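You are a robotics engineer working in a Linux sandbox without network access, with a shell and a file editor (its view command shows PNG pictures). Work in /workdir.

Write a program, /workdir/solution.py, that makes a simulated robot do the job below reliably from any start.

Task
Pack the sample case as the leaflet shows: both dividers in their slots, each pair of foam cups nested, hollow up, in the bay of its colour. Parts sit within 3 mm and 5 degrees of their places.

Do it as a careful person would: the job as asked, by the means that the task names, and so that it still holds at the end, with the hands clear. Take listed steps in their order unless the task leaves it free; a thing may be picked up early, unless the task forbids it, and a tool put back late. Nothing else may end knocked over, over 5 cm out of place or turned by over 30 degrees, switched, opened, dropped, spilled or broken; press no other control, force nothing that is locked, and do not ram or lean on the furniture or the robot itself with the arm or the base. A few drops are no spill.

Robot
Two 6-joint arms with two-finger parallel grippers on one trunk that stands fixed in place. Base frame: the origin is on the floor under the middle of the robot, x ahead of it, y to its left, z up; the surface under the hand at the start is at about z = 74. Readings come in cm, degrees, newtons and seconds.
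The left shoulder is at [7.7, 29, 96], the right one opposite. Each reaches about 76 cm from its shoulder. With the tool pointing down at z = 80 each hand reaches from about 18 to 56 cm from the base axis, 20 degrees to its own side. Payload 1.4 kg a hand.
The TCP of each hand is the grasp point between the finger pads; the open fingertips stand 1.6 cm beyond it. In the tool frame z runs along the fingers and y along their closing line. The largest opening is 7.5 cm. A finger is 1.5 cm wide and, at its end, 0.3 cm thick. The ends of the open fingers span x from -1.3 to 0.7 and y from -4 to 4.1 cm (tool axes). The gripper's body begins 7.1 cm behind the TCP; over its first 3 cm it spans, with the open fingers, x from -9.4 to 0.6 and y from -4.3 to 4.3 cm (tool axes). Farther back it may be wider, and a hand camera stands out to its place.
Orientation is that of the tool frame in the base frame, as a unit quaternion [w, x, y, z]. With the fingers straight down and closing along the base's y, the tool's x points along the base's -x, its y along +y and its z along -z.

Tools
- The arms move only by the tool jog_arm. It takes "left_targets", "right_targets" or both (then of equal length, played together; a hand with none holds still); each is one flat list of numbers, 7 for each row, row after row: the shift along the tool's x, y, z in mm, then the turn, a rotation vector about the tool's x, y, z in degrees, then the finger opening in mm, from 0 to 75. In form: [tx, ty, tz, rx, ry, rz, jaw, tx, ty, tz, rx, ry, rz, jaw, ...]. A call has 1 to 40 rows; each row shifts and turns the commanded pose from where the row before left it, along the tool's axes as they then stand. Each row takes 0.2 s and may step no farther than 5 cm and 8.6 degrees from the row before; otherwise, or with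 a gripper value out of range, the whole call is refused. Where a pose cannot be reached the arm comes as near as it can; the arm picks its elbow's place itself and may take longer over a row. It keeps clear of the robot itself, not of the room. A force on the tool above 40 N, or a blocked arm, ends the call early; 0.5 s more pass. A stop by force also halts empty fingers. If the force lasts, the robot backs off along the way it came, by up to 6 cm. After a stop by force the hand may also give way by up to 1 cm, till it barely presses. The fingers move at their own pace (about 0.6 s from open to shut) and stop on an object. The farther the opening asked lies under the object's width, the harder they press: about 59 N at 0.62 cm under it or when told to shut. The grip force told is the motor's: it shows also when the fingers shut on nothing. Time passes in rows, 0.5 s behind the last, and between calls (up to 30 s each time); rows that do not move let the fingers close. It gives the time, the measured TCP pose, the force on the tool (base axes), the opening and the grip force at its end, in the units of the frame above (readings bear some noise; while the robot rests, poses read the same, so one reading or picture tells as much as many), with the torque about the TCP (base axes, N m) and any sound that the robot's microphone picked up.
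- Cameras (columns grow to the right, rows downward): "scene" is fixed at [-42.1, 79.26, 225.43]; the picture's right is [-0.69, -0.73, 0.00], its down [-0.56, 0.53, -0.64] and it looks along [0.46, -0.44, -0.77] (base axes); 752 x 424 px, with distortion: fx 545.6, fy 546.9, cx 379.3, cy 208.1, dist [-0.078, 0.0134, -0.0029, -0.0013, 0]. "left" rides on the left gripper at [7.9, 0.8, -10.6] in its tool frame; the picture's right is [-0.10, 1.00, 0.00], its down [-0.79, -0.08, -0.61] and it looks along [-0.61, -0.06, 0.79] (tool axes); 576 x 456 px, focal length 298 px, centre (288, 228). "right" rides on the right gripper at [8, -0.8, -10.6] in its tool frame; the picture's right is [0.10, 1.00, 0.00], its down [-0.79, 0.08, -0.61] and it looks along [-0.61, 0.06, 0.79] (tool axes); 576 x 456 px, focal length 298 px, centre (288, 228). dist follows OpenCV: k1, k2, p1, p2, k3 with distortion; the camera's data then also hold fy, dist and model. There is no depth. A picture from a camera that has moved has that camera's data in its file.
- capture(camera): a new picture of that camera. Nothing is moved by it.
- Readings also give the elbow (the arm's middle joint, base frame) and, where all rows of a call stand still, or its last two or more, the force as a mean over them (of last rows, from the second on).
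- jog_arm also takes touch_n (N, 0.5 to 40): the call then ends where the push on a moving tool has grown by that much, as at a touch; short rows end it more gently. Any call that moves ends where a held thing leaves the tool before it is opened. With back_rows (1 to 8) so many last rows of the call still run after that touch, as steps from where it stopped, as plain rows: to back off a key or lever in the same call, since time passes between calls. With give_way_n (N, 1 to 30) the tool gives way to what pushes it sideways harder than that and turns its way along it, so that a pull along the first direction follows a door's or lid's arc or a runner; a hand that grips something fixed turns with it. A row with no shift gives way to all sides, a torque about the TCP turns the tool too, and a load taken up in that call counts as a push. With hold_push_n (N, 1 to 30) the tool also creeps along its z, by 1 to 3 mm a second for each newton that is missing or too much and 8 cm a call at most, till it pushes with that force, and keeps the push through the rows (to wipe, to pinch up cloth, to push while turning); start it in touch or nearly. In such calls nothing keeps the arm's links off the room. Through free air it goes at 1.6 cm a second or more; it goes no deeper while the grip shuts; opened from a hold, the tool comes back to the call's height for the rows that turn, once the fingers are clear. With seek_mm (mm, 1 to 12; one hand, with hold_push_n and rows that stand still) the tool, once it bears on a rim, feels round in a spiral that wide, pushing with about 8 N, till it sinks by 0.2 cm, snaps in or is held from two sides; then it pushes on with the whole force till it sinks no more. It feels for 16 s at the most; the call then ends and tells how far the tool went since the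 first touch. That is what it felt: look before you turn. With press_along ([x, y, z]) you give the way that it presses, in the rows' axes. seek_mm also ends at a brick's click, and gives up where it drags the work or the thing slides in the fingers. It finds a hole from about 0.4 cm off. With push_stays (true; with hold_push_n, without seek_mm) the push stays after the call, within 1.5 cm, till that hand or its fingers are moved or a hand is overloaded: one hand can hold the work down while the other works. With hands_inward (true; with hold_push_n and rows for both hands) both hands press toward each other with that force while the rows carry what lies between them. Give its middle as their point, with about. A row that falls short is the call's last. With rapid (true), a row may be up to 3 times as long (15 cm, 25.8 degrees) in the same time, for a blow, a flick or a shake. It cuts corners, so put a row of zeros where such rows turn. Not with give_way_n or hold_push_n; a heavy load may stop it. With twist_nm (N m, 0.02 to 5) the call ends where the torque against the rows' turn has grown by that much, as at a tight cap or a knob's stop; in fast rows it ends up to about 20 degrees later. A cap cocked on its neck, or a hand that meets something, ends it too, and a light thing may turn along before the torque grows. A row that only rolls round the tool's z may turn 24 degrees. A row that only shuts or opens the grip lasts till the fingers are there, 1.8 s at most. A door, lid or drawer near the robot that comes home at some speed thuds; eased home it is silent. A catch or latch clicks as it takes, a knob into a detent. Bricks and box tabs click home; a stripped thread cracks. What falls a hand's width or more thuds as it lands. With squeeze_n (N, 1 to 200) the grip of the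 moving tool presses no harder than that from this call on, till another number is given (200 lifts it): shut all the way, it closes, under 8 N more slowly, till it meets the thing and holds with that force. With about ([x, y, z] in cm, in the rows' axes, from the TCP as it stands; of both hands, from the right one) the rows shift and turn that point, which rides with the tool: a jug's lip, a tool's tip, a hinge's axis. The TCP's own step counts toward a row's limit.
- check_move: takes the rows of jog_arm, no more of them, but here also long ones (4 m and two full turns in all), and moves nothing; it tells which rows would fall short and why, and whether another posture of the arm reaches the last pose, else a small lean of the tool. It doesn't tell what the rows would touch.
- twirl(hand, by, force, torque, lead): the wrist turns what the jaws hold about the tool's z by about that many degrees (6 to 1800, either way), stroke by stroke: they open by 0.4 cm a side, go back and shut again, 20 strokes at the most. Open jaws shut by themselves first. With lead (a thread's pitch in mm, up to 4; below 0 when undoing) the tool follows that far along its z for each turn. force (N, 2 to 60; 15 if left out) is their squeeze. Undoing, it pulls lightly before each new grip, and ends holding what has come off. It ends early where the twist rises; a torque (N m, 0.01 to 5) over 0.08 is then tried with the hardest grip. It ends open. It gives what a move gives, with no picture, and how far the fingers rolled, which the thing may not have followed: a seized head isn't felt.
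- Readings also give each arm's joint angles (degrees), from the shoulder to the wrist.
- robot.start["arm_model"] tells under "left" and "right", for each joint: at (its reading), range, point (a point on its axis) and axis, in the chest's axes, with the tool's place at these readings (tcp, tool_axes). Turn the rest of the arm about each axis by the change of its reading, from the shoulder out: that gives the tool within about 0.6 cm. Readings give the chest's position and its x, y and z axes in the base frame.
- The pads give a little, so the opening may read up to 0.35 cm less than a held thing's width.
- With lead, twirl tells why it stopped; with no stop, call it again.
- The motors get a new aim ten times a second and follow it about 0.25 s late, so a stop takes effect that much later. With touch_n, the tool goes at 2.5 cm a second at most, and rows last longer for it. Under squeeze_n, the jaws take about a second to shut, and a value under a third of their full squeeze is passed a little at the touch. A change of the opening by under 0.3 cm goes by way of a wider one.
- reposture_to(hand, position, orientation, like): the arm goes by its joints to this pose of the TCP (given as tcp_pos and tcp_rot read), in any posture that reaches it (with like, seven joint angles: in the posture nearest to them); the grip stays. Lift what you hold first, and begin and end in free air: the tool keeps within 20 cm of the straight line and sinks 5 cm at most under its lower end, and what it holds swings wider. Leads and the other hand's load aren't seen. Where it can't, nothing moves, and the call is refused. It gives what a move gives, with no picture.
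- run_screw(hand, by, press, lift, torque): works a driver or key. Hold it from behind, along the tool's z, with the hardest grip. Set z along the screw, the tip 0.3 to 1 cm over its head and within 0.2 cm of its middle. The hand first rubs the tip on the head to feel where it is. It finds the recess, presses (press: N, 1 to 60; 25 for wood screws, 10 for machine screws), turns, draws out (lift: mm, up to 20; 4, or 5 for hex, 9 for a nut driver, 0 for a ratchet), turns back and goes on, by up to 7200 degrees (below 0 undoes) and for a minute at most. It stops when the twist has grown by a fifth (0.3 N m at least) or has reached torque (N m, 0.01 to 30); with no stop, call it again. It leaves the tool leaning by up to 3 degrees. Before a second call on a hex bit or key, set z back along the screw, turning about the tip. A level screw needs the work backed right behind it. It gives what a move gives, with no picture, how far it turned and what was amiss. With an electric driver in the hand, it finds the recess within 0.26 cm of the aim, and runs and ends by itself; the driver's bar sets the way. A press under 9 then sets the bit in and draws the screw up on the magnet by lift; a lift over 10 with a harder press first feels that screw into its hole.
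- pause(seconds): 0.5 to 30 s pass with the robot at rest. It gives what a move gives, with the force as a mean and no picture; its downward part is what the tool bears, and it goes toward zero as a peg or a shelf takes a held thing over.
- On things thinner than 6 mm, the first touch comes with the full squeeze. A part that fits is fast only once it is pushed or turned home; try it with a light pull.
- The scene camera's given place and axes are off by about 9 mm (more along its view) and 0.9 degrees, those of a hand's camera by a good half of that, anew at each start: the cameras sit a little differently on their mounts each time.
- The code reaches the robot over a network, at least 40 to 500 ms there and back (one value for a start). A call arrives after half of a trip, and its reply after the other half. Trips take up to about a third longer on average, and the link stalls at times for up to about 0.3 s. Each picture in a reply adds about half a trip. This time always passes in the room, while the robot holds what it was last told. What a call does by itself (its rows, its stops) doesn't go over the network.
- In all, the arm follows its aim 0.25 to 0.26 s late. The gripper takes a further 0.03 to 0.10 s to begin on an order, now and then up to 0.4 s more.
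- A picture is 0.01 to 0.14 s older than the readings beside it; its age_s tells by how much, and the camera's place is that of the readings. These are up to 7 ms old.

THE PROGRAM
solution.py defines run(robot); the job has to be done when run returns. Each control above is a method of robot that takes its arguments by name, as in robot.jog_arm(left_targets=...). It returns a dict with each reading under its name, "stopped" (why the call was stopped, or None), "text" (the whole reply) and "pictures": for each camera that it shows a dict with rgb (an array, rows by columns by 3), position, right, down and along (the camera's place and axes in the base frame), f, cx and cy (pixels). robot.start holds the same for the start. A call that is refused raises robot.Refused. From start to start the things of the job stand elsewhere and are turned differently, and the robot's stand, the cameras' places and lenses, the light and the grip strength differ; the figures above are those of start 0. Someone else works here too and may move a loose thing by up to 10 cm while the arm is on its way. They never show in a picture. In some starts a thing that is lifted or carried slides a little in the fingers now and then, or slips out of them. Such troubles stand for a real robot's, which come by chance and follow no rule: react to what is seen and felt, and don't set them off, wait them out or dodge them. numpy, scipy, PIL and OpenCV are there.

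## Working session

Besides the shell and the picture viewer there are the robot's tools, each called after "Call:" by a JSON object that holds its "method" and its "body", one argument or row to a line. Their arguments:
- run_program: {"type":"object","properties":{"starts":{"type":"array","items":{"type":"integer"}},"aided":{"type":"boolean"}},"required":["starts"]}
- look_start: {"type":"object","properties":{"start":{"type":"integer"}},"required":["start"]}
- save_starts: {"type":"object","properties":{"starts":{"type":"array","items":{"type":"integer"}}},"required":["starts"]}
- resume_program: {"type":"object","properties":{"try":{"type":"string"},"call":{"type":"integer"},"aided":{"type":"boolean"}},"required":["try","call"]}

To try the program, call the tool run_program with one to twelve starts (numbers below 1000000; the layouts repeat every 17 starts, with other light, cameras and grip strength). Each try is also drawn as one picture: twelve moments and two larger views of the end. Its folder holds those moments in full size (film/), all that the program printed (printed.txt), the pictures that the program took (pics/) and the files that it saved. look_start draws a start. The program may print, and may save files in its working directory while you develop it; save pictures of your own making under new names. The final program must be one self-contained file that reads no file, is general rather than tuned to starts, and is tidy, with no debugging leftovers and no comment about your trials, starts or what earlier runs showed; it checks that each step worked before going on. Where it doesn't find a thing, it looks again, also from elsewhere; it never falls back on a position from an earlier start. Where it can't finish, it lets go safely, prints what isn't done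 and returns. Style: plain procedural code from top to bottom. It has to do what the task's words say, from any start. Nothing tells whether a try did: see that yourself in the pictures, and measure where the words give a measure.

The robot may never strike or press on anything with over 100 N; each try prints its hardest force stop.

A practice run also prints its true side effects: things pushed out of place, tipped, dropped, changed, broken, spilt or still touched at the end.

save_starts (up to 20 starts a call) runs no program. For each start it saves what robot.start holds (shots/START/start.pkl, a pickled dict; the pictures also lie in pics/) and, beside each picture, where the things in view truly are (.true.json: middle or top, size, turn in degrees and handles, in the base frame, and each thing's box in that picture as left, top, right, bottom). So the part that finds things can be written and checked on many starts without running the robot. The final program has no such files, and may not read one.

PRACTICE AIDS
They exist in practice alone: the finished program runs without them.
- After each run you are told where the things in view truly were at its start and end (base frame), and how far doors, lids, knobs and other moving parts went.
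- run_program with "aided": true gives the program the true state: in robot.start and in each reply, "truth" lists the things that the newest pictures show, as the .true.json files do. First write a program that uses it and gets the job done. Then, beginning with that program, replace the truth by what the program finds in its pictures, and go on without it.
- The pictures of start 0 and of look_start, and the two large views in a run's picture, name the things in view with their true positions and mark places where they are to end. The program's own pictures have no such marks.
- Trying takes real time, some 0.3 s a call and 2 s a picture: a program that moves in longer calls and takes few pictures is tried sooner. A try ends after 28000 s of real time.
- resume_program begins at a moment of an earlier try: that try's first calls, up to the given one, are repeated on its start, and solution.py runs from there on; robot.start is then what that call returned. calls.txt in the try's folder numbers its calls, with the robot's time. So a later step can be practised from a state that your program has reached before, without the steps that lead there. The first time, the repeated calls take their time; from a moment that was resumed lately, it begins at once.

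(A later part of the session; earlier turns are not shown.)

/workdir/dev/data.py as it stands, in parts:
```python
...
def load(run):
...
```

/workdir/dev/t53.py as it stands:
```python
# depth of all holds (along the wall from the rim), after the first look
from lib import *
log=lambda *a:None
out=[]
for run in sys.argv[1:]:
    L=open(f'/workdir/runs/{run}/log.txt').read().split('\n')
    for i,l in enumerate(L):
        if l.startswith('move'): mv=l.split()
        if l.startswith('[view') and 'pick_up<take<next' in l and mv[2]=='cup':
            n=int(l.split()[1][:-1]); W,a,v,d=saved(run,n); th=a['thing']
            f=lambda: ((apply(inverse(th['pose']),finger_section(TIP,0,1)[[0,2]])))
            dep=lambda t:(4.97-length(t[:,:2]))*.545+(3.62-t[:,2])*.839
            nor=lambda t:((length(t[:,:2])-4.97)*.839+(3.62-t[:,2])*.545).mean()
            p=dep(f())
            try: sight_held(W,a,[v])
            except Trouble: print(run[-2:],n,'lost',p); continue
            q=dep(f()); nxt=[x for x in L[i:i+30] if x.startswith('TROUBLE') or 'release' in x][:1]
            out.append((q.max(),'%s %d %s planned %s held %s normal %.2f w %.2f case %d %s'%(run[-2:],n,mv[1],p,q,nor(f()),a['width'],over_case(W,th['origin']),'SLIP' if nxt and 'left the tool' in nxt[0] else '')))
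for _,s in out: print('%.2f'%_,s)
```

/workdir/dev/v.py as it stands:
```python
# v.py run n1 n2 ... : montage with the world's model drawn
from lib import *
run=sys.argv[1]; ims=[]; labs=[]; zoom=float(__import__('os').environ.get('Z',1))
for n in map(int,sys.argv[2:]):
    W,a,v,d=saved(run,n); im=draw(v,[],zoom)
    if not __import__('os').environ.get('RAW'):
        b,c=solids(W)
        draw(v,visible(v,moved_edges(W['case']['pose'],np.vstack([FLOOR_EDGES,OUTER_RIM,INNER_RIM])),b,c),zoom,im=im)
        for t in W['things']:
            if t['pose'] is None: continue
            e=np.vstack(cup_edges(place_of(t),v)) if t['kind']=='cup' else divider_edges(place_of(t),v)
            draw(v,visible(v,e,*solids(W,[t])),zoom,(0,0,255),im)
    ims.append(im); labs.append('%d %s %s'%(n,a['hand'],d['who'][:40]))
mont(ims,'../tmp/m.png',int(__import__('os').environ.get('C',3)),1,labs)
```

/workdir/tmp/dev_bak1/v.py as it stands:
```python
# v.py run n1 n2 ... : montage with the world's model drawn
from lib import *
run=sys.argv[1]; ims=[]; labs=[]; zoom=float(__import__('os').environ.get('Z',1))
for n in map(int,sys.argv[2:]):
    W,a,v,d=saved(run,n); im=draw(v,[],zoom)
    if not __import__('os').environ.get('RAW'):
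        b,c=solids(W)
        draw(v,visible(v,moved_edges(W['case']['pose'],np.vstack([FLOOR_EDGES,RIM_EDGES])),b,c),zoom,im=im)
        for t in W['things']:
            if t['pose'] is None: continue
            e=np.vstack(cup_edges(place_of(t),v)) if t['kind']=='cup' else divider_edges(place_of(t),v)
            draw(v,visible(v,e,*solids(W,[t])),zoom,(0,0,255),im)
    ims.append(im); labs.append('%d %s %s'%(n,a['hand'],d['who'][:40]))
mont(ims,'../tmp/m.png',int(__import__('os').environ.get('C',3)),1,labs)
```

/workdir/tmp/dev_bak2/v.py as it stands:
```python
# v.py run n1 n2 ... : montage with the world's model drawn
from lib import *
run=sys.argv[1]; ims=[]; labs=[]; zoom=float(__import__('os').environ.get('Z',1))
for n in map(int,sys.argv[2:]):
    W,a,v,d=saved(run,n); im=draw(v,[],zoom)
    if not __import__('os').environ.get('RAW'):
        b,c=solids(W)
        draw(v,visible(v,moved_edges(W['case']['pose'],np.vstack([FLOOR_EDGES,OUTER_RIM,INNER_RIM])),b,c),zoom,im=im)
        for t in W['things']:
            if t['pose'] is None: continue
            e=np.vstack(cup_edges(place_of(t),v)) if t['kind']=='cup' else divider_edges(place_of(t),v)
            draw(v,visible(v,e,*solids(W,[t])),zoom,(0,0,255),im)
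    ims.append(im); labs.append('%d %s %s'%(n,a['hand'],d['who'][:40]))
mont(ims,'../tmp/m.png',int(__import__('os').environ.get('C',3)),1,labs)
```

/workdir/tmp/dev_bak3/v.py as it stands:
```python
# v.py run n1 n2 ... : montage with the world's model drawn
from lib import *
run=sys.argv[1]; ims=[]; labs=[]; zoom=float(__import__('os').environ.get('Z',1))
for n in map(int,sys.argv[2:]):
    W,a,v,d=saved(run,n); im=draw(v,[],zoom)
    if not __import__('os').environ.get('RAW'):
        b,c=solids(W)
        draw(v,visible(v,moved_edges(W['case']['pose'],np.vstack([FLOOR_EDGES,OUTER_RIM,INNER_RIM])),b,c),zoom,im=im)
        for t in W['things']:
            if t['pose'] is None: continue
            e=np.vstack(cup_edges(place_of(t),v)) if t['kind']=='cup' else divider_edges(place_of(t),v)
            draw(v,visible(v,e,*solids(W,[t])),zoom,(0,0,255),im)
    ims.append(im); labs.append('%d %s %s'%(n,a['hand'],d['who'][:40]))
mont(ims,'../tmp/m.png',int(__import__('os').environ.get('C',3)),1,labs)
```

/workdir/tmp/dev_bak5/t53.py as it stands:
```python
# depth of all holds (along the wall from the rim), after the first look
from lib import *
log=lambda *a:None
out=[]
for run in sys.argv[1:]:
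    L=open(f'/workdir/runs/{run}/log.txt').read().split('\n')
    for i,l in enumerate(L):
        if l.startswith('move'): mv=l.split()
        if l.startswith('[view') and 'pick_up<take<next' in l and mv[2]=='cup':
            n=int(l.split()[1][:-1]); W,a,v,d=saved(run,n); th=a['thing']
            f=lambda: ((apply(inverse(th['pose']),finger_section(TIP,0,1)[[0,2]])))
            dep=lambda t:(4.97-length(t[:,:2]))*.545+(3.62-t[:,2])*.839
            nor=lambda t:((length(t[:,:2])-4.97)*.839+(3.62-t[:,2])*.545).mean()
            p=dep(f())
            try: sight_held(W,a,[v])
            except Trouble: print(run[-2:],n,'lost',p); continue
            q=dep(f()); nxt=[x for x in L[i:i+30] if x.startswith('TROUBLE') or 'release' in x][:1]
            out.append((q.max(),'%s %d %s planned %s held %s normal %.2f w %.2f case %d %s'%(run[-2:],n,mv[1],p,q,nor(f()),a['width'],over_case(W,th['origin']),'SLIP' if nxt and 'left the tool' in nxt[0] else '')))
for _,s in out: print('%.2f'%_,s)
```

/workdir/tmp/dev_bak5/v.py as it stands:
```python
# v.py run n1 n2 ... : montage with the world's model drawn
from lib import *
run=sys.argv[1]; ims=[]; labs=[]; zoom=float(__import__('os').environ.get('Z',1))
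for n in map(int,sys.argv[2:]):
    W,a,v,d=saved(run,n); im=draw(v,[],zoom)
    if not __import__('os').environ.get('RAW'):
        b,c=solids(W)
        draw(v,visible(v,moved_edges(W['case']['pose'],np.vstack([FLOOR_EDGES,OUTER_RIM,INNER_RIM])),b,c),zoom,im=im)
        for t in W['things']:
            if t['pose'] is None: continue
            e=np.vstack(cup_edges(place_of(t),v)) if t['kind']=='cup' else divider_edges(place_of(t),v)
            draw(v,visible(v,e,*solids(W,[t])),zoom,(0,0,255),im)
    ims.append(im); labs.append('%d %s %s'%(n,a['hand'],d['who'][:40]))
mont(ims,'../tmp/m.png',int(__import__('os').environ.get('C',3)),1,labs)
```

Call:
{"method": "run_program", "body": {
  "starts": [31,18,8,13,12,23],
  "aided": true
}}

```text
start 31: the program ran to its end; ended at 1805 s after 793 calls; force stops 0; side effects: none; picture: runs/019_start31/film.png
truly, at the start (base frame, cm): slotted divider middle [21.2, 5.5, 77.0], turned -90.0 degrees; slotted divider middle [17.7, 5.5, 77.0], turned -90.0 degrees; foam cup middle [41.0, 25.5, 76.6], turned 150.0 degrees; foam cup middle [25.0, -14.5, 76.6], turned -10.0 degrees; foam cup middle [47.4, -33.4, 76.6], turned -78.0 degrees; foam cup middle [21.1, 48.2, 76.6], turned 12.0 degrees; foam cup middle [41.1, -17.1, 76.6], turned 96.0 degrees; foam cup middle [25.0, 25.5, 76.6], turned 84.0 degrees; foam cup middle [42.2, 41.6, 76.6], turned -37.0 degrees; sample case middle [36.0, 5.5, 77.3], turned -90.0 degrees; sample case board middle [32.0, 5.5, 75.1], turned -90.0 degrees; sample case leaflet middle [64.0, -3.2, 87.3], turned -80.0 degrees
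truly, at the end (base frame, cm): slotted divider middle [48.1, 1.7, 77.4], turned -115.0 degrees; slotted divider middle [36.3, 2.1, 79.7], turned 169.0 degrees; foam cup middle [41.5, 25.3, 76.6], turned 151.0 degrees; foam cup middle [26.1, -14.9, 76.6], turned -9.0 degrees; foam cup middle [48.7, -33.5, 76.6], turned -77.0 degrees; foam cup middle [21.2, 47.7, 76.6], turned 14.0 degrees; foam cup middle [42.2, -17.3, 76.6], turned 96.0 degrees; foam cup middle [25.5, 25.1, 76.6], turned 85.0 degrees; foam cup middle [42.4, 41.4, 76.6], turned -36.0 degrees; foam cup middle [22.8, -33.0, 76.6], turned 135.0 degrees; sample case board middle [32.8, 5.2, 75.1], turned -89.0 degrees; sample case middle [48.1, 1.9, 77.3], turned -115.0 degrees
Trouble: the right arm did not get where it was sent (it fell short)
Trouble: the yellow divider cannot be set down as it is held
Trouble: a yellow divider is not to be seen
Trouble: a yellow divider is not to be seen
Trouble: a yellow divider is not to be seen
Trouble: a yellow divider is not to be seen
Trouble: a yellow divider is not to be seen
Trouble: a yellow divider is not to be seen
Stopped: a yellow divider is not to be seen. Not packed: yellow divider, black cup, black cup, pink cup, pink cup, beige cup, beige cup, white cup, white cup

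start 18: the program ran to its end; ended at 1524 s after 1134 calls; force stops 0; side effects: none; picture: runs/019_start18/film.png
truly, at the start (base frame, cm): slotted divider middle [26.2, -9.5, 77.0], turned -90.0 degrees; slotted divider middle [22.7, -9.5, 77.0], turned -90.0 degrees; foam cup middle [44.0, 10.5, 76.6], turned -90.0 degrees; foam cup middle [28.8, -36.2, 76.6], turned -57.0 degrees; foam cup middle [47.6, -47.2, 76.6], turned -154.0 degrees; foam cup middle [28.2, 25.6, 76.6], turned -144.0 degrees; foam cup middle [44.0, -29.5, 76.6], turned 4.0 degrees; foam cup middle [30.0, 10.5, 76.6], turned 84.0 degrees; foam cup middle [47.2, 29.9, 76.6], turned -157.0 degrees; foam cup middle [28.6, -53.6, 76.3], turned 158.0 degrees; sample case board middle [37.0, -9.5, 75.1], turned -90.0 degrees; sample case middle [41.0, -9.5, 77.3], turned -90.0 degrees; sample case leaflet middle [70.0, -16.1, 87.3], turned -86.0 degrees
truly, at the end (base frame, cm): slotted divider middle [41.0, -9.5, 77.4], turned -90.0 degrees; slotted divider middle [41.1, -9.4, 77.4], turned -180.0 degrees; foam cup middle [47.0, -3.6, 77.0], turned -90.0 degrees; foam cup middle [46.8, -3.7, 77.7], turned -90.0 degrees; foam cup middle [46.8, -15.2, 77.0], turned -90.0 degrees; foam cup middle [46.9, -15.2, 77.6], turned -90.0 degrees; foam cup middle [35.2, -3.7, 77.0], turned 90.0 degrees; foam cup middle [35.2, -3.7, 77.6], turned 90.0 degrees; foam cup middle [35.2, -15.2, 77.0], turned 90.0 degrees; foam cup middle [35.2, -15.3, 77.6], turned -90.0 degrees; sample case middle [41.0, -9.5, 77.3], turned -90.0 degrees; sample case board middle [37.0, -9.5, 75.1], turned -90.0 degrees; sample case leaflet middle [70.0, -16.1, 87.3], turned -86.0 degrees
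Trouble: the black cup is not in the fingers
Trouble: a black cup is not to be seen
Trouble: a black cup is not to be seen
Trouble: a black cup is not to be seen
Trouble: the black cup is not where it was
The case is packed.

start 8: the program ran to its end; ended at 1074 s after 810 calls; force stops 0; side effects: none; picture: runs/019_start8/film.png
truly, at the start (base frame, cm): slotted divider middle [31.2, -9.5, 77.0], turned -90.0 degrees; slotted divider middle [27.7, -9.5, 77.0], turned -90.0 degrees; foam cup middle [51.2, 10.2, 76.6], turned -90.0 degrees; foam cup middle [35.0, -29.5, 76.6], turned -10.0 degrees; foam cup middle [55.0, -48.3, 76.6], turned -134.0 degrees; foam cup middle [32.5, 26.0, 76.6], turned 129.0 degrees; foam cup middle [49.0, -29.5, 76.6], turned 4.0 degrees; foam cup middle [35.0, 10.5, 76.6], turned 84.0 degrees; foam cup middle [54.1, 23.8, 76.6], turned 121.0 degrees; foam cup middle [28.7, -46.6, 76.6], turned 26.0 degrees; sample case board middle [42.0, -9.5, 75.1], turned -90.0 degrees; sample case middle [46.0, -9.5, 77.3], turned -90.0 degrees
truly, at the end (base frame, cm): slotted divider middle [46.0, -9.5, 77.4], turned -90.0 degrees; slotted divider middle [46.0, -9.5, 77.4], turned -180.0 degrees; foam cup middle [51.7, -3.7, 77.6], turned -90.0 degrees; foam cup middle [51.7, -3.7, 77.0], turned -90.0 degrees; foam cup middle [52.0, -15.4, 77.0], turned -90.0 degrees; foam cup middle [51.8, -15.3, 77.7], turned -90.0 degrees; foam cup middle [40.1, -3.7, 77.0], turned 88.0 degrees; foam cup middle [40.1, -3.8, 77.6], turned 88.0 degrees; foam cup middle [40.3, -15.3, 77.6], turned 90.0 degrees; foam cup middle [40.3, -15.2, 77.0], turned 89.0 degrees; sample case middle [46.0, -9.5, 77.3], turned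 -90.0 degrees; sample case board middle [42.0, -9.5, 75.1], turned -90.0 degrees; sample case leaflet middle [73.7, -7.2, 87.3], turned -97.0 degrees
Trouble: the fingers did not shut on the pink cup as they should
Trouble: the fingers do not get to the pink cup
Trouble: the fingers did not shut on the pink cup as they should
Trouble: the beige cup is not where it was
The case is packed.

start 13: the program ran to its end; ended at 1851 s after 1173 calls; force stops 0; side effects: samples pink0 on the floor; picture: runs/019_start13/film.png
truly, at the start (base frame, cm): slotted divider middle [31.2, 5.5, 77.0], turned -90.0 degrees; slotted divider middle [27.7, 5.5, 77.0], turned -90.0 degrees; foam cup middle [49.0, 25.5, 76.6], turned -90.0 degrees; foam cup middle [35.0, -14.5, 76.6], turned -10.0 degrees; foam cup middle [54.8, -35.6, 76.6], turned 102.0 degrees; foam cup middle [29.4, 38.4, 76.6], turned 85.0 degrees; foam cup middle [49.0, -14.5, 76.6], turned 4.0 degrees; foam cup middle [35.0, 25.5, 76.6], turned 84.0 degrees; foam cup middle [54.1, 44.7, 76.6], turned -24.0 degrees; foam cup middle [39.8, -29.1, 76.6], turned -102.0 degrees; sample case board middle [42.0, 5.5, 75.1], turned -90.0 degrees; sample case middle [46.0, 5.5, 77.3], turned -90.0 degrees
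truly, at the end (base frame, cm): slotted divider middle [46.0, 5.5, 77.4], turned -90.0 degrees; slotted divider middle [46.1, 5.4, 77.4], turned 0.0 degrees; foam cup middle [51.7, 11.1, 77.6], turned -90.0 degrees; foam cup middle [51.7, 11.1, 77.0], turned 89.0 degrees; foam cup middle [51.9, -0.3, 77.0], turned -90.0 degrees; foam cup middle [40.4, 11.3, 77.0], turned 90.0 degrees; foam cup middle [35.0, 25.5, 76.6], turned 84.0 degrees; foam cup middle [40.2, -0.4, 77.0], turned -90.0 degrees; foam cup middle [39.8, -29.1, 76.6], turned -102.0 degrees; sample case middle [46.0, 5.4, 77.3], turned -90.0 degrees; sample case board middle [42.0, 5.5, 75.1], turned -90.0 degrees; sample case leaflet middle [75.9, 6.9, 87.3], turned -101.0 degrees
Trouble: the pink cup is not in the fingers
Trouble: a pink cup is not to be seen
Trouble: a pink cup is not to be seen
Trouble: a pink cup is not to be seen
Trouble: a pink cup is not to be seen
Trouble: a pink cup is not to be seen
Trouble: a pink cup is not to be seen
Stopped: a pink cup is not to be seen. Not packed: pink cup, beige cup, white cup

start 12: the program ran to its end; ended at 883 s after 712 calls; force stops 0; side effects: none; picture: runs/019_start12/film.png
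truly, at the start (base frame, cm): slotted divider middle [31.2, 0.5, 77.0], turned -90.0 degrees; slotted divider middle [27.7, 0.5, 77.0], turned -90.0 degrees; foam cup middle [49.0, 20.5, 76.6], turned -90.0 degrees; foam cup middle [35.0, -19.5, 76.6], turned -10.0 degrees; foam cup middle [52.7, -37.5, 76.6], turned -2.0 degrees; foam cup middle [27.1, 39.1, 76.6], turned 3.0 degrees; foam cup middle [49.0, -19.5, 76.6], turned 4.0 degrees; foam cup middle [35.0, 20.5, 76.6], turned 84.0 degrees; foam cup middle [50.3, 38.9, 76.6], turned 152.0 degrees; foam cup middle [33.4, -38.0, 76.6], turned -143.0 degrees; sample case board middle [42.0, 0.5, 75.1], turned -90.0 degrees; sample case middle [46.0, 0.5, 77.3], turned -90.0 degrees
truly, at the end (base frame, cm): slotted divider middle [46.0, 0.6, 77.4], turned -90.0 degrees; slotted divider middle [46.0, 0.6, 77.4], turned -180.0 degrees; foam cup middle [51.8, 6.3, 77.6], turned -90.0 degrees; foam cup middle [51.8, 6.2, 77.0], turned 90.0 degrees; foam cup middle [51.9, -5.3, 77.0], turned 90.0 degrees; foam cup middle [51.9, -5.3, 77.6], turned -90.0 degrees; foam cup middle [40.3, 6.4, 77.0], turned 90.0 degrees; foam cup middle [40.3, 6.3, 77.6], turned 90.0 degrees; foam cup middle [40.2, -5.3, 77.7], turned 91.0 degrees; foam cup middle [40.0, -5.2, 77.0], turned -88.0 degrees; sample case middle [46.0, 0.5, 77.3], turned -90.0 degrees; sample case board middle [42.0, 0.5, 75.1], turned -90.0 degrees; sample case leaflet middle [74.5, -4.1, 87.3], turned -80.0 degrees
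The case is packed.

start 23: the program ran to its end; ended at 817 s after 587 calls; force stops 0; side effects: none; picture: runs/019_start23/film.png
truly, at the start (base frame, cm): slotted divider middle [26.2, 0.5, 77.0], turned -90.0 degrees; slotted divider middle [22.7, 0.5, 77.0], turned -90.0 degrees; foam cup middle [44.8, 26.7, 76.6], turned -59.0 degrees; foam cup middle [30.0, -19.5, 76.6], turned -10.0 degrees; foam cup middle [48.9, -33.3, 76.6], turned 117.0 degrees; foam cup middle [24.0, 35.0, 76.6], turned 127.0 degrees; foam cup middle [44.0, -19.5, 76.6], turned 4.0 degrees; foam cup middle [30.0, 20.5, 76.6], turned 84.0 degrees; foam cup middle [41.0, 44.4, 76.4], turned 88.0 degrees; foam cup middle [30.2, -37.5, 76.6], turned 73.0 degrees; sample case middle [41.0, 0.5, 77.3], turned -90.0 degrees; sample case board middle [37.0, 0.5, 75.1], turned -90.0 degrees; sample case leaflet middle [69.6, -7.6, 87.3], turned -94.0 degrees
truly, at the end (base frame, cm): slotted divider middle [41.0, 0.5, 77.4], turned -90.0 degrees; slotted divider middle [41.0, 0.6, 77.4], turned -180.0 degrees; foam cup middle [46.8, 6.3, 77.6], turned -91.0 degrees; foam cup middle [46.8, 6.3, 77.0], turned -90.0 degrees; foam cup middle [46.8, -5.2, 77.0], turned 90.0 degrees; foam cup middle [46.8, -5.2, 77.6], turned -90.0 degrees; foam cup middle [35.2, 6.4, 77.0], turned 90.0 degrees; foam cup middle [35.2, 6.4, 77.6], turned 90.0 degrees; foam cup middle [35.3, -5.3, 77.6], turned -90.0 degrees; foam cup middle [35.3, -5.3, 77.0], turned 90.0 degrees; sample case middle [41.0, 0.5, 77.3], turned -90.0 degrees; sample case board middle [37.0, 0.5, 75.1], turned -90.0 degrees; sample case leaflet middle [69.6, -7.6, 87.3], turned -94.0 degrees
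The case is packed.
```

```bash
cd /workdir/runs/019_start31; grep -n "TROUBLE" log.txt | head -3; sed -n '/^move blue/,/not to be seen/p' log.txt | cut -c1-190 | head -130
```

```text
184:TROUBLE the right arm did not get where it was sent (it fell short)
197:TROUBLE the yellow divider cannot be set down as it is held
373:TROUBLE a yellow divider is not to be seen
move blue divider left 2.67 1.5
[view 34] left sight_resting<grasp<pick_up
   resting blue [ 0.09  0.02 -0.02  0.1   0.17 -0.01] 73 0.89 True
[view 35] left sight_resting<grasp<pick_up
   resting blue [ 0.01  0.01 -0.02  0.11  0.14  0.02] 67 0.92 True
   at grip [ 0.24  0.   -0.05  0.21 -0.94 -0.04] 0.26
   eased [-0.06  0.07  0.02  0.12  0.3  -0.01] 0.28
[view 36] left pick_up<take<next_step
   held blue [ 0.08 -0.07 -0.   -0.16  0.06 -0.67] 33 0.67 False 1 width 0.27
   deliver [ 0. inf]
[view 37] left sight_work<set_down<deliver
   case [-0.06  0.1  -0.03  0.13  0.03  0.  ] 563 0.98 0.97 1
   held blue [ 0.09 -0.06 -0.   -0.09  0.01 -0.52] 39 0.8 True 1 width 0.27
[view 38] left sight_work<set_down<deliver
   case [-0.   -0.01 -0.   -0.   -0.   -0.01] 563 0.99 0.97 1
[view 39] right sight_work<set_down<deliver
   case [-0.07 -0.04 -0.07 -0.28  0.01  0.04] 501 0.82 0.71 6
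   held blue [-0.09  0.03 -0.05  0.18  3.44  0.47] 148 0.9 True 1 width 0.27
[view 40] left sight_work<steer<set_down
   case [ 0.01 -0.13  0.05 -0.18 -0.06 -0.01] 567 1.0 0.99 1
[view 41] right sight_work<steer<set_down
   case [-0.07  0.09 -0.1  -0.08  0.03  0.04] 363 0.91 0.81 1
   held blue [ 0.    0.05  0.03 -0.04 -0.03 -0.13] 151 0.89 True 1 width 0.27
   at 4.85 miss 0.2 [ 0.06  0.1  -0.19  0.17  0.04  0.26] tool [ 0.01 -0.03 -0.12  0.02  0.02  0.12]
[view 42] left sight_work<steer<set_down
   case [-0.07 -0.02 -0.05  0.06  0.02 -0.15] 564 0.99 0.98 1
[view 43] right sight_work<steer<set_down
   case [ 0.    0.1  -0.05 -0.16  0.01  0.17] 374 0.91 0.79 1
   held blue [ 0.03 -0.03  0.01 -0.05  0.18  0.02] 143 0.85 True 1 width 0.27
   at 4.85 miss 0.08 [-0.01  0.07  0.04 -0.04 -0.04 -0.  ] tool [-0.04  0.02  0.   -0.16  0.04 -0.14]
[view 44] left sight_work<steer<set_down
   case [ 0.03  0.05  0.01  0.01 -0.    0.09] 540 0.99 0.98 1
[view 45] right sight_work<steer<set_down
   case [-0.02  0.05 -0.07 -0.14  0.04  0.1 ] 369 0.86 0.75 1
   held blue [ 0.03  0.   -0.04  0.02 -0.03 -0.04] 144 0.91 True 1 width 0.27
   at 3.8 miss 0.05 [-0.03  0.01 -0.05 -0.08 -0.01 -0.06] tool [-0.01  0.04 -0.08 -0.04 -0.04 -0.  ]
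[view 46] left sight_work<steer<set_down
   case [-0.05  0.   -0.    0.05 -0.02 -0.05] 492 0.96 0.93 1
[view 47] right sight_work<steer<set_down
   case [ 0.03  0.05 -0.06 -0.2   0.07  0.19] 336 0.84 0.74 1
   held blue [ 0.02 -0.02 -0.    0.05  0.14  0.02] 115 0.86 True 1 width 0.27
   at 1.8 miss 0.07 [-0.03 -0.06 -0.03 -0.06 -0.03 -0.02] tool [-0.07 -0.07 -0.04 -0.15 -0.1  -0.05]
[view 48] left sight_work<steer<set_down
   case [ 0.04  0.01  0.02 -0.    0.01  0.06] 465 0.99 0.97 1
[view 49] right sight_work<steer<set_down
   case [-0.01  0.04 -0.08 -0.22  0.05  0.11] 325 0.85 0.79 1
   held blue [-0.04 -0.01  0.02 -0.11 -0.11  0.07] 106 0.93 True 1 width 0.27
   at 0 miss 0.13 [-0.   -0.12 -0.01  0.16  0.17 -0.07] tool [ 0.06 -0.07  0.04  0.27  0.29  0.05]
[view 50] left look_at<inspect_closely<next_step
   case [ 0.    0.04  0.03 -0.06  0.15  0.16] 526 1.0 0.98 1
   measured blue divider [(np.int64(80), np.float64(0.87))]
INSPECT blue divider 0 True [0.12 0.04] [ 0.05 -0.11  0.11 -0.69  0.03  0.34]
[view 51] left look_at<survey<next_step
   noticed beige 0.46 [ 41.24 -16.92  -0.24] 0.01
   noticed beige 0.34 [24.76 25.7   0.02] 0.01
   noticed white 0.3 [41.84 41.92 -0.01] 0.01
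   noticed black 0.41 [ 25.06 -14.42  -0.14] 0.01
   noticed black 0.47 [40.74 25.72  0.04] 0.01
   noticed yellow [17.61  5.59  2.33] 90.45 0.01
move yellow divider right 9.6 1.1
[view 52] right sight_resting<grasp<pick_up
   resting yellow [ 0.11 -0.11 -0.08 -0.05  0.21  0.16] 89 0.95 True
[view 53] right sight_resting<grasp<pick_up
   resting yellow [ 0.02 -0.05 -0.03  0.01  0.07 -0.16] 74 0.94 True
   at grip [ 0.35  0.07 -0.03  0.3  -0.89  0.46] 0.56
   eased [-0.02  0.07  0.03  0.32  0.01  0.01] 0.35
[view 54] right pick_up<take<next_step
   held yellow [ 0.2   0.03  0.   -0.09  0.02 -0.63] 23 0.43 False 1 width 0.29
   deliver [ 0. inf]
TROUBLE the right arm did not get where it was sent (it fell short)
[view 55] left look_at<find_case<review
   case [-0.62  0.01 -0.08  0.09  0.04 -1.2 ] 69 0.11 0.11 6
   measured blue divider [(np.int64(59), np.float64(0.94))]
INSPECT blue divider 0 True [-0.02 -0.02] [ 0.03 -0.02  0.01 -0.62 -0.33 -0.07]
   noticed beige 1.43 [ 42.61 -17.22  -0.08] 0.01
   noticed black 0.86 [41.5  25.51 -0.18] 0.01
   noticed white 0.59 [42.36 41.74 -0.26] 0.0
   noticed beige 0.91 [25.51 25.12 -0.13] 0.01
   deliver [inf inf]
   deliver []
   deliver [inf inf]
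   deliver []
TROUBLE the yellow divider cannot be set down as it is held
[view 56] left look_at<find_case<review
   case [ 0.04 -0.1   0.06  0.09 -0.13 -0.17] 581 0.91 0.9 1
   measured blue divider [(np.int64(85), np.float64(0.94))]
INSPECT blue divider 0 True [0.05 0.03] [ 0.02 -0.09 -0.02 -0.14 -0.21  0.13]
   noticed black 0.24 [41.52 25.38  0.03] 0.01
   noticed beige 0.09 [ 42.56 -17.24   0.  ] 0.0
[view 57] right look_at<survey<next_step
   noticed white 1.66 [ 23.66 -33.06   0.19] 0.02
[view 58] right look_at<survey<next_step
   noticed white 0.25 [ 23.64 -32.81   0.22] 0.01
   noticed black 1.66 [ 26.73 -14.62   0.12] 0.02
[view 59] right look_at<survey<next_step
   noticed pink 1.43 [ 49.43 -33.2    0.21] 0.01
   noticed white 0.11 [ 23.62 -32.88   0.18] 0.01
[view 60] right look_at<survey<next_step
   noticed beige 0.31 [ 42.3  -16.98   0.16] 0.02
   noticed white 0.52 [ 23.14 -32.77   0.24] 0.04
   noticed black 0.6 [ 26.26 -14.77   0.05] 0.01
[view 61] right look_at<survey<next_step
   noticed beige 0.42 [ 42.66 -17.02  -0.04] 0.0
   noticed white 0.41 [ 23.51 -32.85   0.11] 0.01
   noticed black 0.37 [ 26.66 -14.82   0.01] 0.01
   noticed black 0.09 [41.55 25.47 -0.01] 0.01
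[view 62] left look_at<survey<next_step
   noticed beige 0.36 [ 42.44 -17.13  -0.33] 0.01
   noticed beige 0.31 [25.27 25.23 -0.01] 0.02
   noticed black 0.48 [ 26.25 -14.85  -0.16] 0.01
   noticed white 0.37 [42.02 41.78 -0.07] 0.01
   noticed black 0.36 [41.18 25.53  0.05] 0.01
[view 63] left look_at<survey<next_step
   noticed beige 0.37 [25.64 25.15 -0.04] 0.01
   noticed beige 0.37 [ 42.63 -17.08   0.02] 0.02
   noticed black 0.29 [ 26.51 -14.89  -0.12] 0.02
   noticed white 0.24 [ 23.42 -32.91  -0.01] 0.01
   noticed black 0.73 [41.63 25.33  0.27] 0.01
[view 64] left look_at<survey<next_step
   noticed beige 0.19 [ 42.67 -16.98  -0.13] 0.01
   noticed beige 0.11 [25.62 25.26 -0.06] 0.0
   noticed black 0.53 [41.63 25.65 -0.1 ] 0.0
[view 65] left look_at<survey<next_step
   noticed beige 0.37 [25.27 25.29  0.07] 0.01
   noticed white 0.13 [41.98 41.88  0.02] 0.02
   noticed black 0.32 [41.18 25.78 -0.04] 0.01
   noticed beige 0.25 [ 42.49 -16.96  -0.17] 0.01
[view 66] left look_at<survey<next_step
   noticed pink 0.85 [21.08 47.88 -0.1 ] 0.01
   noticed beige 0.43 [25.67 25.23 -0.02] 0.02
```

View /workdir/runs/019_start31/film.png

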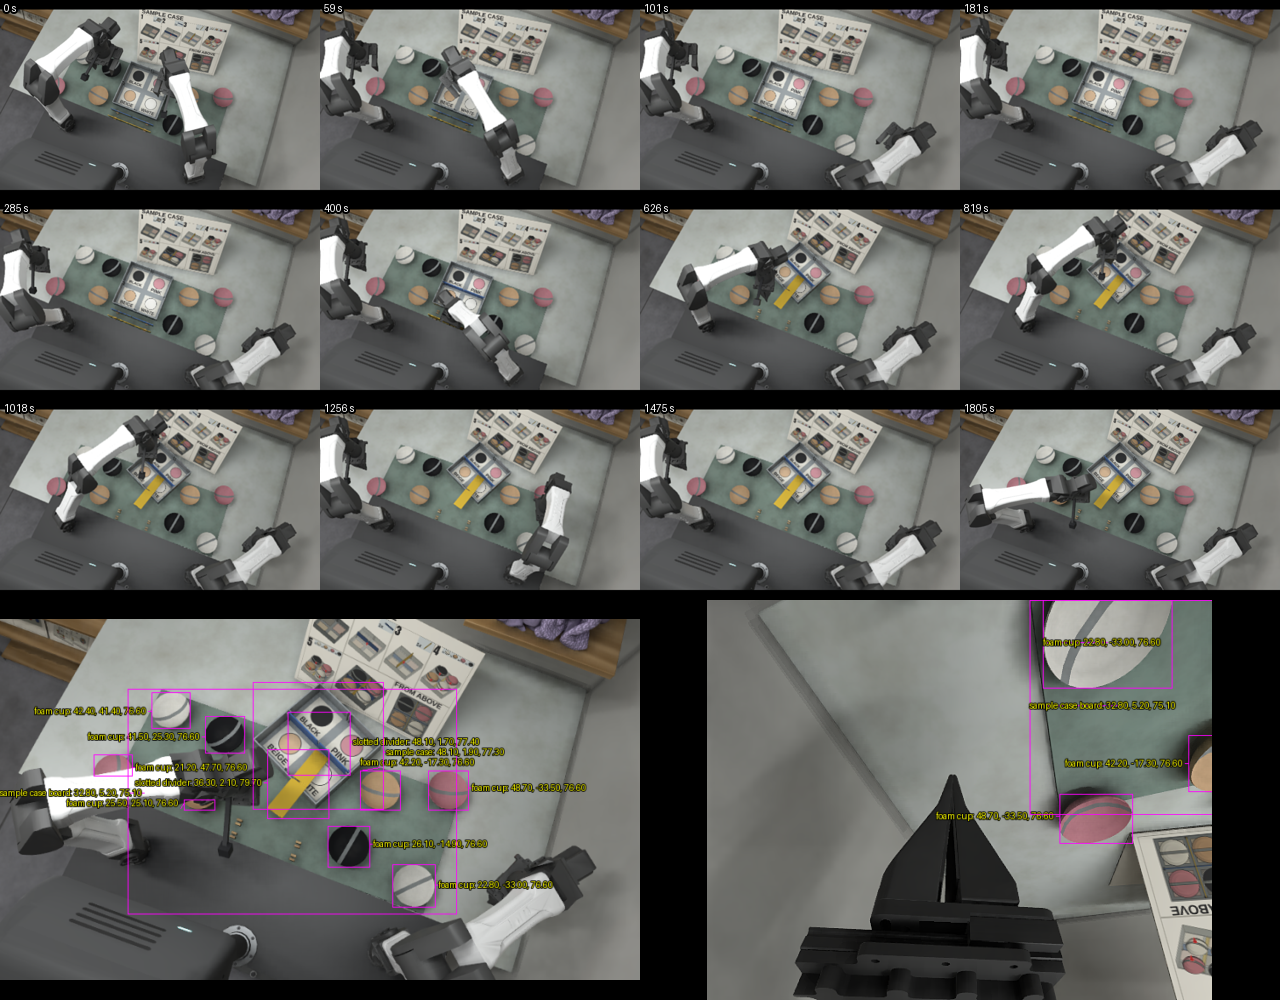

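```bash
cd /workdir/dev; python3 v.py 019_start31 52 53 54 55 56 50; python3 - <<'E'
import pickle,numpy as np
np.set_printoptions(precision=1,suppress=True,linewidth=200)
for n in (53,54,55,56):
    d=pickle.load(open(f'/workdir/runs/019_start31/view{n:03d}.pkl','rb'))
    print(n,[(t['name'][-7:],t['centre'],t['yaw'],t.get('tilt')) for t in d['truth'] if 'cup' not in t['name'] and 'leaf' not in t['name']])
J=pickle.load(open('/workdir/runs/019_start31/jogs.pkl','rb'))
for j in J:
    if 54<=j[0]<=57: print(j[0],j[1],j[2],j[3],j[4],j[5],j[6],j[8][:3,3],j[9][:3,3])
E
```

```text
53 [('divider', [36.0, 5.4, 77.4], -90.0, 0), ('divider', [17.7, 5.5, 77.0], -90.0, 0), ('e board', [32.0, 5.5, 75.1], -90.0, 0), ('le case', [36.0, 5.5, 77.3], -90.0, 0)]
54 [('divider', [36.8, 5.1, 77.4], -89.0, 0), ('divider', [23.4, 4.0, 84.4], -87.0, 25), ('e board', [32.8, 5.2, 75.1], -89.0, 0), ('le case', [36.8, 5.2, 77.3], -89.0, 0)]
55 [('divider', [48.1, 1.7, 77.4], -115.0, 0), ('divider', [36.3, 2.1, 79.7], 169.0, 95), ('e board', [32.8, 5.2, 75.1], -89.0, 0), ('le case', [48.1, 1.9, 77.3], -115.0, 0)]
56 [('divider', [48.1, 1.7, 77.4], -115.0, 0), ('divider', [36.3, 2.1, 79.7], 169.0, 95), ('le case', [48.1, 1.9, 77.3], -115.0, 0), ('e board', [32.8, 5.2, 75.1], -89.0, 0)]
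54 right 3 0 [57.  34.7 87.4 65.1 25.2 29.9] [58.2 36.3 89.4 60.7 25.5 28.1] [58.3 36.7 89.  61.  25.7 28.1] [18.2 -0.3  5.1] [18.1 -0.2  5. ]
54 right 1 1 [58.3 36.7 89.  61.  25.7 28.1] [58.2 36.3 89.3 60.7 25.5 28.1] [58.  36.5 89.6 60.5 25.7 28.1] [18.2 -0.3  5.1] [18.2 -0.4  4.9]
54 right 1 1 [58.  36.5 89.6 60.5 25.7 28.1] [58.2 36.3 89.4 60.7 25.5 28.1] [58.4 36.2 89.6 60.5 25.7 27.9] [18.2 -0.3  5. ] [18.  -0.2  5.1]
54 right 1 1 [58.4 36.2 89.6 60.5 25.7 27.9] [58.3 36.2 89.5 60.6 25.5 28.1] [58.2 36.3 89.5 60.6 25.7 28. ] [18.2 -0.3  5.1] [18.2 -0.3  5. ]
54 right 1 1 [58.2 36.3 89.5 60.6 25.7 28. ] [58.2 36.3 89.4 60.7 25.5 28.1] [58.2 36.3 89.5 60.6 25.7 27.9] [18.2 -0.3  5. ] [18.2 -0.3  5. ]
54 right 0 3 [58.2 36.3 89.5 60.6 25.7 27.9] [58.2 36.3 89.5 60.6 25.7 27.9] [58.1 36.2 89.3 60.4 24.8 28.7] [18.2 -0.3  5. ] [18.6 -0.2  5. ]
54 right 6 0 [58.1 36.2 89.3 60.4 24.8 28.7] [61.5 31.3 95.  53.5 16.8 24.4] [61.4 31.6 94.7 53.9 17.6 24.8] [18.6 -0.3  4.9] [18.5 -0.2  5. ]
54 right 1 1 [61.4 31.6 94.7 53.9 17.6 24.8] [61.5 31.4 95.  53.6 16.9 24.5] [61.5 31.2 95.2 53.2 17.  24.4] [18.6 -0.3  5. ] [18.6 -0.3  5. ]
54 right 2 0 [61.5 31.2 95.2 53.2 17.  24.4] [61.5 29.2 93.9 56.9 16.8 24.5] [61.8 29.3 93.8 56.  16.2 23.7] [18.6 -0.4  6.7] [18.7 -0.   6.5]
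54 right 5 0 [61.8 29.3 93.8 56.  16.2 23.7] [55.4 33.4 85.3 63.1 17.  30.8] [55.6 33.1 86.  64.4 22.4 30.1] [23.2 -0.4  7.3] [21.2 -0.1  7.8]
54 right 8 0 [55.6 33.1 86.  64.4 22.4 30.1] [55.2 27.5 77.2 77.3 17.  31. ] [55.8 27.6 76.7 77.  12.1 30.8] [23.2 -0.5 14.4] [24.3 -0.8 14.3]
54 right 0 2 [55.8 27.6 76.7 77.  12.1 30.8] [55.8 27.6 76.7 77.  12.1 30.8] [55.8 27.7 76.6 77.1 12.1 30.8] [24.3 -0.8 14.3] [24.3 -0.8 14.3]
55 right 15 1 [55.8 27.7 76.6 77.1 12.1 30.8] [ 51.9  40.5  55.3  80.8  -7.4 -53.9] [ 52.1  40.1  55.2  80.3  -2.1 -51.5] [31.5  4.8 14.3] [30.3  5.9 14.8]
55 left 0 2 [ 40.   -4.   93.8  83.6  -1.  -17.8] [ 40.   -4.   93.8  83.6  -1.  -17.8] [ 40.   -4.1  93.8  83.6  -1.  -17.8] [23.7 46.2 23.3] [23.7 46.2 23.3]
55 right 0 2 [ 52.1  40.1  55.2  80.3  -2.1 -51.5] [ 52.1  40.1  55.2  80.3  -2.1 -51.5] [ 52.1  40.1  55.2  80.3  -2.1 -51.5] [30.3  5.9 14.8] [30.3  5.9 14.8]
55 right 4 0 [ 52.1  40.1  55.2  80.3  -2.1 -51.5] [ 52.   39.7  48.   87.8  -2.1 -51.4] [ 52.2  39.7  50.9  85.9  -6.4 -53.6] [30.4  5.8 18.2] [31.   5.  16.8]
55 right 19 1 [ 52.2  39.7  50.9  85.9  -6.4 -53.6] [-38.8  -0.5  92.   87.    0.2  11.8] [-38.5  -0.1  91.6  86.8  -0.1  11.5] [ 23.7 -45.3  22.8] [ 23.9 -45.4  22.8]
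55 left 16 1 [ 40.   -4.1  93.8  83.6  -1.  -17.8] [-31.1  23.6  61.   91.2  -5.6  48.4] [-31.   24.   60.7  90.9  -5.3  47.9] [34.7  7.  24. ] [35.   7.  23.8]
56 left 0 2 [-31.   24.   60.7  90.9  -5.3  47.9] [-31.   24.   60.7  90.9  -5.3  47.9] [-31.   24.1  60.6  90.9  -5.3  47.9] [35.   7.  23.8] [35.   7.  23.8]
56 right 0 2 [-38.5  -0.1  91.6  86.8  -0.1  11.5] [-38.5  -0.1  91.6  86.8  -0.1  11.5] [-38.5  -0.   91.5  86.9  -0.1  11.5] [ 23.9 -45.4  22.8] [ 23.9 -45.4  22.8]
56 right 2 1 [-38.5  -0.   91.5  86.9  -0.1  11.5] [-38.8  -0.5  92.   87.    0.2  11.8] [-38.7  -0.2  91.8  86.9  -0.1  11.7] [ 23.7 -45.3  22.8] [ 23.7 -45.4  22.8]
56 left 4 1 [-31.   24.1  60.6  90.9  -5.3  47.9] [-31.6  38.9  37.7  90.5  -0.4  48.4] [-31.6  38.8  37.6  90.9  -1.   48.7] [43.1  3.2 23.5] [42.9  3.1 23.7]
57 left 19 1 [-31.6  38.8  37.6  90.9  -1.   48.7] [ 40.   -3.4  93.9  82.9  -1.1 -18.1] [ 40.4  -4.1  94.   83.4  -0.6 -18.3] [24.  46.4 23. ] [23.5 46.5 23.2]
57 right 22 1 [-38.7  -0.2  91.8  86.9  -0.1  11.7] [-64.   -5.2  99.4  87.2  14.2 -99.1] [-64.3  -5.1  99.6  87.2  14.2 -98.3] [ 24.4 -48.8  23.2] [ 24.2 -48.7  23. ]
```

View /workdir/tmp/m.png

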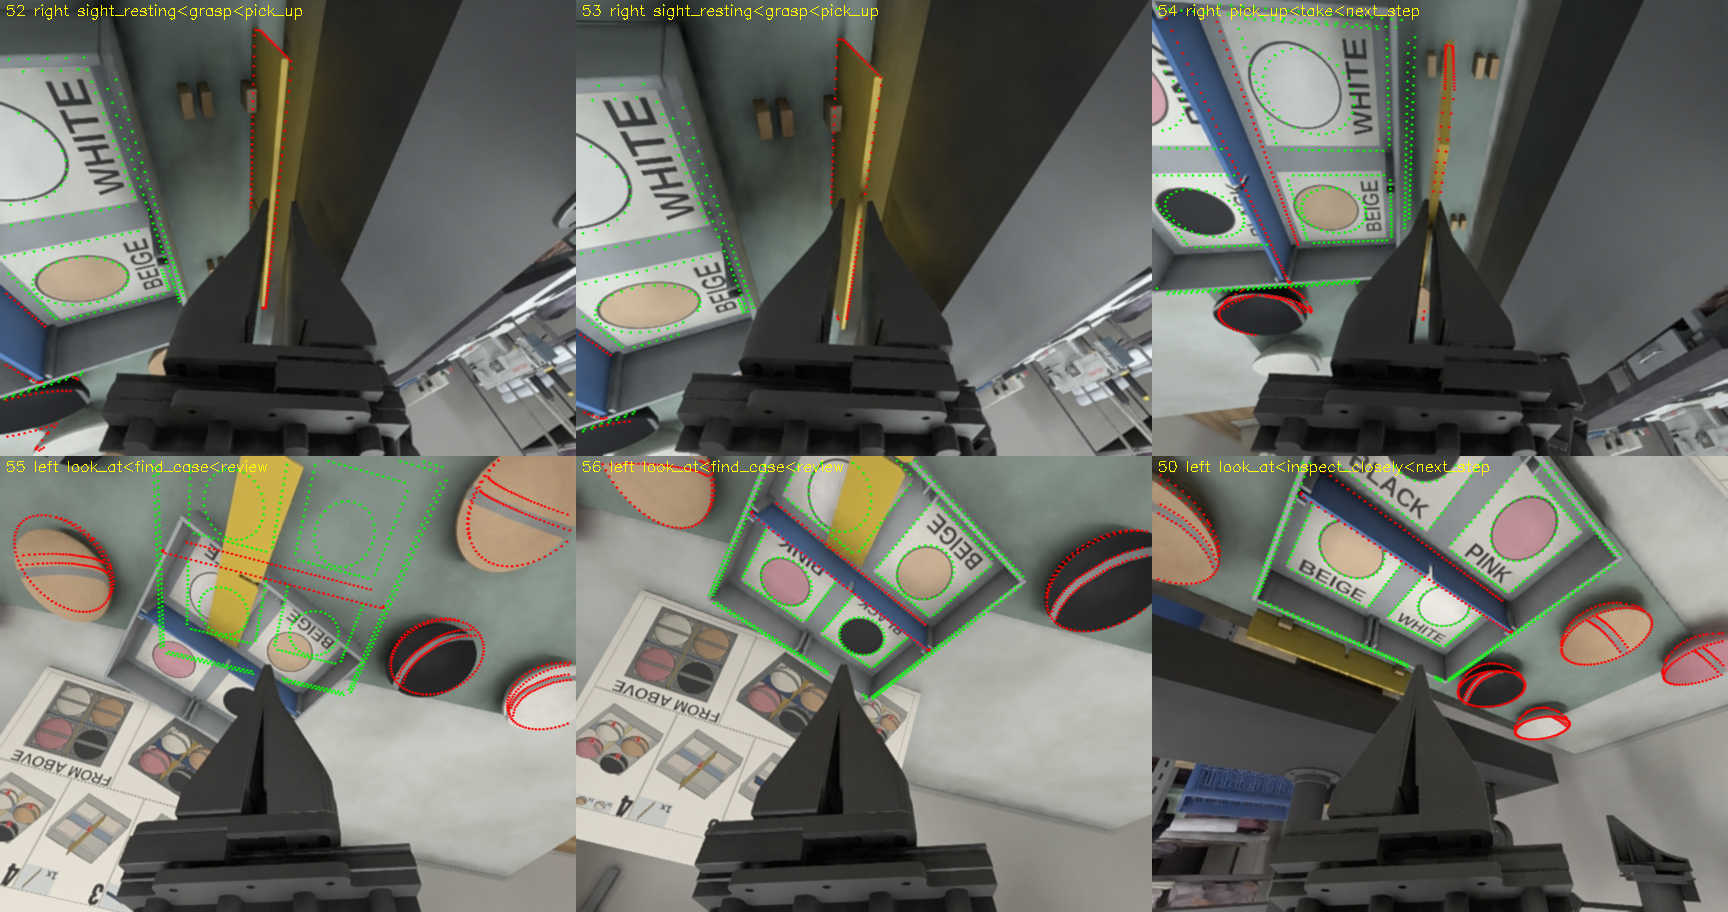

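```bash
cd /workdir/runs; for s in 13 18; do grep -B9 -A14 "not in the fingers" 019_start$s/log.txt | cut -c1-170; echo; done; cd ../dev; python3 t53.py 019_start13 019_start18 | grep -v "   held" | cut -c1-120
```

```text
   case [-0.06  0.06 -0.   -0.01  0.01  0.06] 243 0.97 0.94 1
   held pink [ 0.04 -0.01  0.02  0.11  0.03  0.19] 137 0.94 True 1 width 0.15
   at 4.91 miss 0.23 [ 0.03 -0.21  0.13 -0.33  0.31 -0.04] tool [ 0.01 -0.09  0.16 -0.35  0.39  0.23]
[view 77] right sight_work<steer<lower_cup
   case [-0.02  0.06  0.08  0.09 -0.05  0.13] 286 0.94 0.88 1
   held pink [ 0.02 -0.    0.01 -0.02 -0.06  0.08] 138 0.95 True 1 width 0.15
   at 0.7 miss 0.12 [-0.01 -0.1  -0.08 -0.02  0.1  -0.05] tool [-0.02 -0.03  0.02 -0.01  0.08  0.11]
[view 78] right sight_work<steer<lower_cup
   case [-0.01 -0.02 -0.06 -0.08  0.07 -0.  ] 271 0.92 0.84 1
TROUBLE the pink cup is not in the fingers
[view 79] left look_at<find_case<review
   case [ 0.13 -0.06 -0.03  0.15  0.3  -0.03] 605 0.98 0.93 1
   measured blue divider [(np.int64(85), np.float64(0.98))]
INSPECT blue divider 0 True [-0.03 -0.05] [ 0.01  0.01  0.01  0.16 -0.17  0.08]
   measured yellow divider [(np.int64(86), np.float64(1.0))]
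INSPECT yellow divider 0 True [-0.03 -0.02] [-0.02 -0.02  0.08 -0.06  0.02  0.07]
   measured black cup [(np.int64(125), np.float64(0.86))]
INSPECT black cup 0 True [0.12] [-0.06 -0.09 -0.11 -1.   -1.12 -1.96]
   noticed beige 0.29 [ 48.38 -14.24  -0.16] 0.01
   noticed black 0.32 [48.05 25.8  -0.03] 0.01
[view 80] left look_at<survey<next_step
   noticed beige 0.12 [ 48.29 -14.26  -0.01] 0.01
   noticed black 0.04 [48.08 25.79 -0.02] 0.01
[view 81] left look_at<survey<next_step

   case [-0.02 -0.02 -0.    0.15 -0.04 -0.05] 198 0.89 0.84 1
   held black [-0.16 -0.2  -0.   -1.35  0.69 -0.25] 102 0.79 True 3 width 0.15
   at 4.34 miss 0.37 [-0.07  0.19 -0.11 -1.88  0.6   0.37] tool [-0.04  0.02 -0.03 -0.25  0.12  0.33]
[view 104] right sight_work<steer<lower_cup
   case [ 0.03 -0.01  0.04 -0.19 -0.04 -0.03] 202 0.92 0.89 1
   held black [ 0.16  0.17  0.    1.61 -0.98  0.29] 108 0.96 True 1 width 0.15
   at 0.7 miss 0.26 [-0.01 -0.07 -0.01  2.29 -0.51  0.16] tool [-0.01 -0.01 -0.07  0.24 -0.13  0.03]
[view 105] right sight_work<steer<lower_cup
   case [-0.1   0.13 -0.02 -0.14  0.02  0.21] 204 0.9 0.88 1
TROUBLE the black cup is not in the fingers
[view 106] right look_at<find_case<review
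   case [-0.03 -0.16 -0.03 -0.23 -0.18 -0.23] 280 0.74 0.72 2
   measured blue divider [(np.int64(49), np.float64(0.69))]
INSPECT unseen blue divider
   measured yellow divider [(np.int64(76), np.float64(0.96))]
INSPECT yellow divider 0 True [ 0.02 -0.01] [-0.04  0.01  0.1   0.11  0.11 -0.01]
   measured black cup [(np.int64(144), np.float64(0.97))]
INSPECT black cup 0 True [0.07] [ 0.08  0.12 -0.12  1.13 -1.68 -0.09]
   measured pink cup []
INSPECT unseen pink cup
   measured beige cup [(np.int64(100), np.float64(1.0))]
INSPECT beige cup 0 True [0.05] [-0.05  0.04  0.01  0.52  0.17  0.01]
   measured white cup [(np.int64(104), np.float64(0.87))]
INSPECT white cup 0 True [0.03] [ 0.03 -0.03 -0.11 -0.79  0.15  0.12]

0.68 13 64 black planned [0.41 0.6 ] held [0.49 0.68] normal 0.04 w 0.18 case 0 
0.47 13 74 pink planned [0.23 0.6 ] held [0.09 0.47] normal -0.07 w 0.16 case 0 
0.64 13 104 pink planned [0.41 0.6 ] held [0.44 0.64] normal -0.01 w 0.19 case 0 
0.67 13 115 beige planned [0.23 0.6 ] held [0.29 0.67] normal 0.01 w 0.19 case 0 
0.61 13 128 white planned [0.41 0.6 ] held [0.4  0.61] normal 0.05 w 0.17 case 0 
0.46 13 141 black planned [0.46 0.46] held [0.41 0.46] normal 0.12 w 0.21 case 0 
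0.55 18 62 black planned [0.23 0.6 ] held [0.19 0.55] normal 0.02 w 0.17 case 0 
0.62 18 74 pink planned [0.23 0.6 ] held [0.25 0.62] normal 0.02 w 0.17 case 0 
0.74 18 82 beige planned [0.41 0.6 ] held [0.52 0.74] normal 0.07 w 0.20 case 0 
0.69 18 90 white planned [0.23 0.6 ] held [0.32 0.69] normal -0.02 w 0.17 case 0 
0.45 18 101 black planned [0.46 0.46] held [0.44 0.45] normal -0.03 w 0.15 case 0 
0.39 18 212 black planned [0.46 0.46] held [0.39 0.39] normal 0.05 w 0.15 case 0 
0.54 18 233 pink planned [0.46 0.46] held [0.52 0.54] normal 0.05 w 0.20 case 0 
0.58 18 245 beige planned [0.46 0.46] held [0.57 0.58] normal 0.08 w 0.20 case 0 
0.51 18 255 white planned [0.09 0.46] held [0.13 0.51] normal 0.02 w 0.18 case 0 
```

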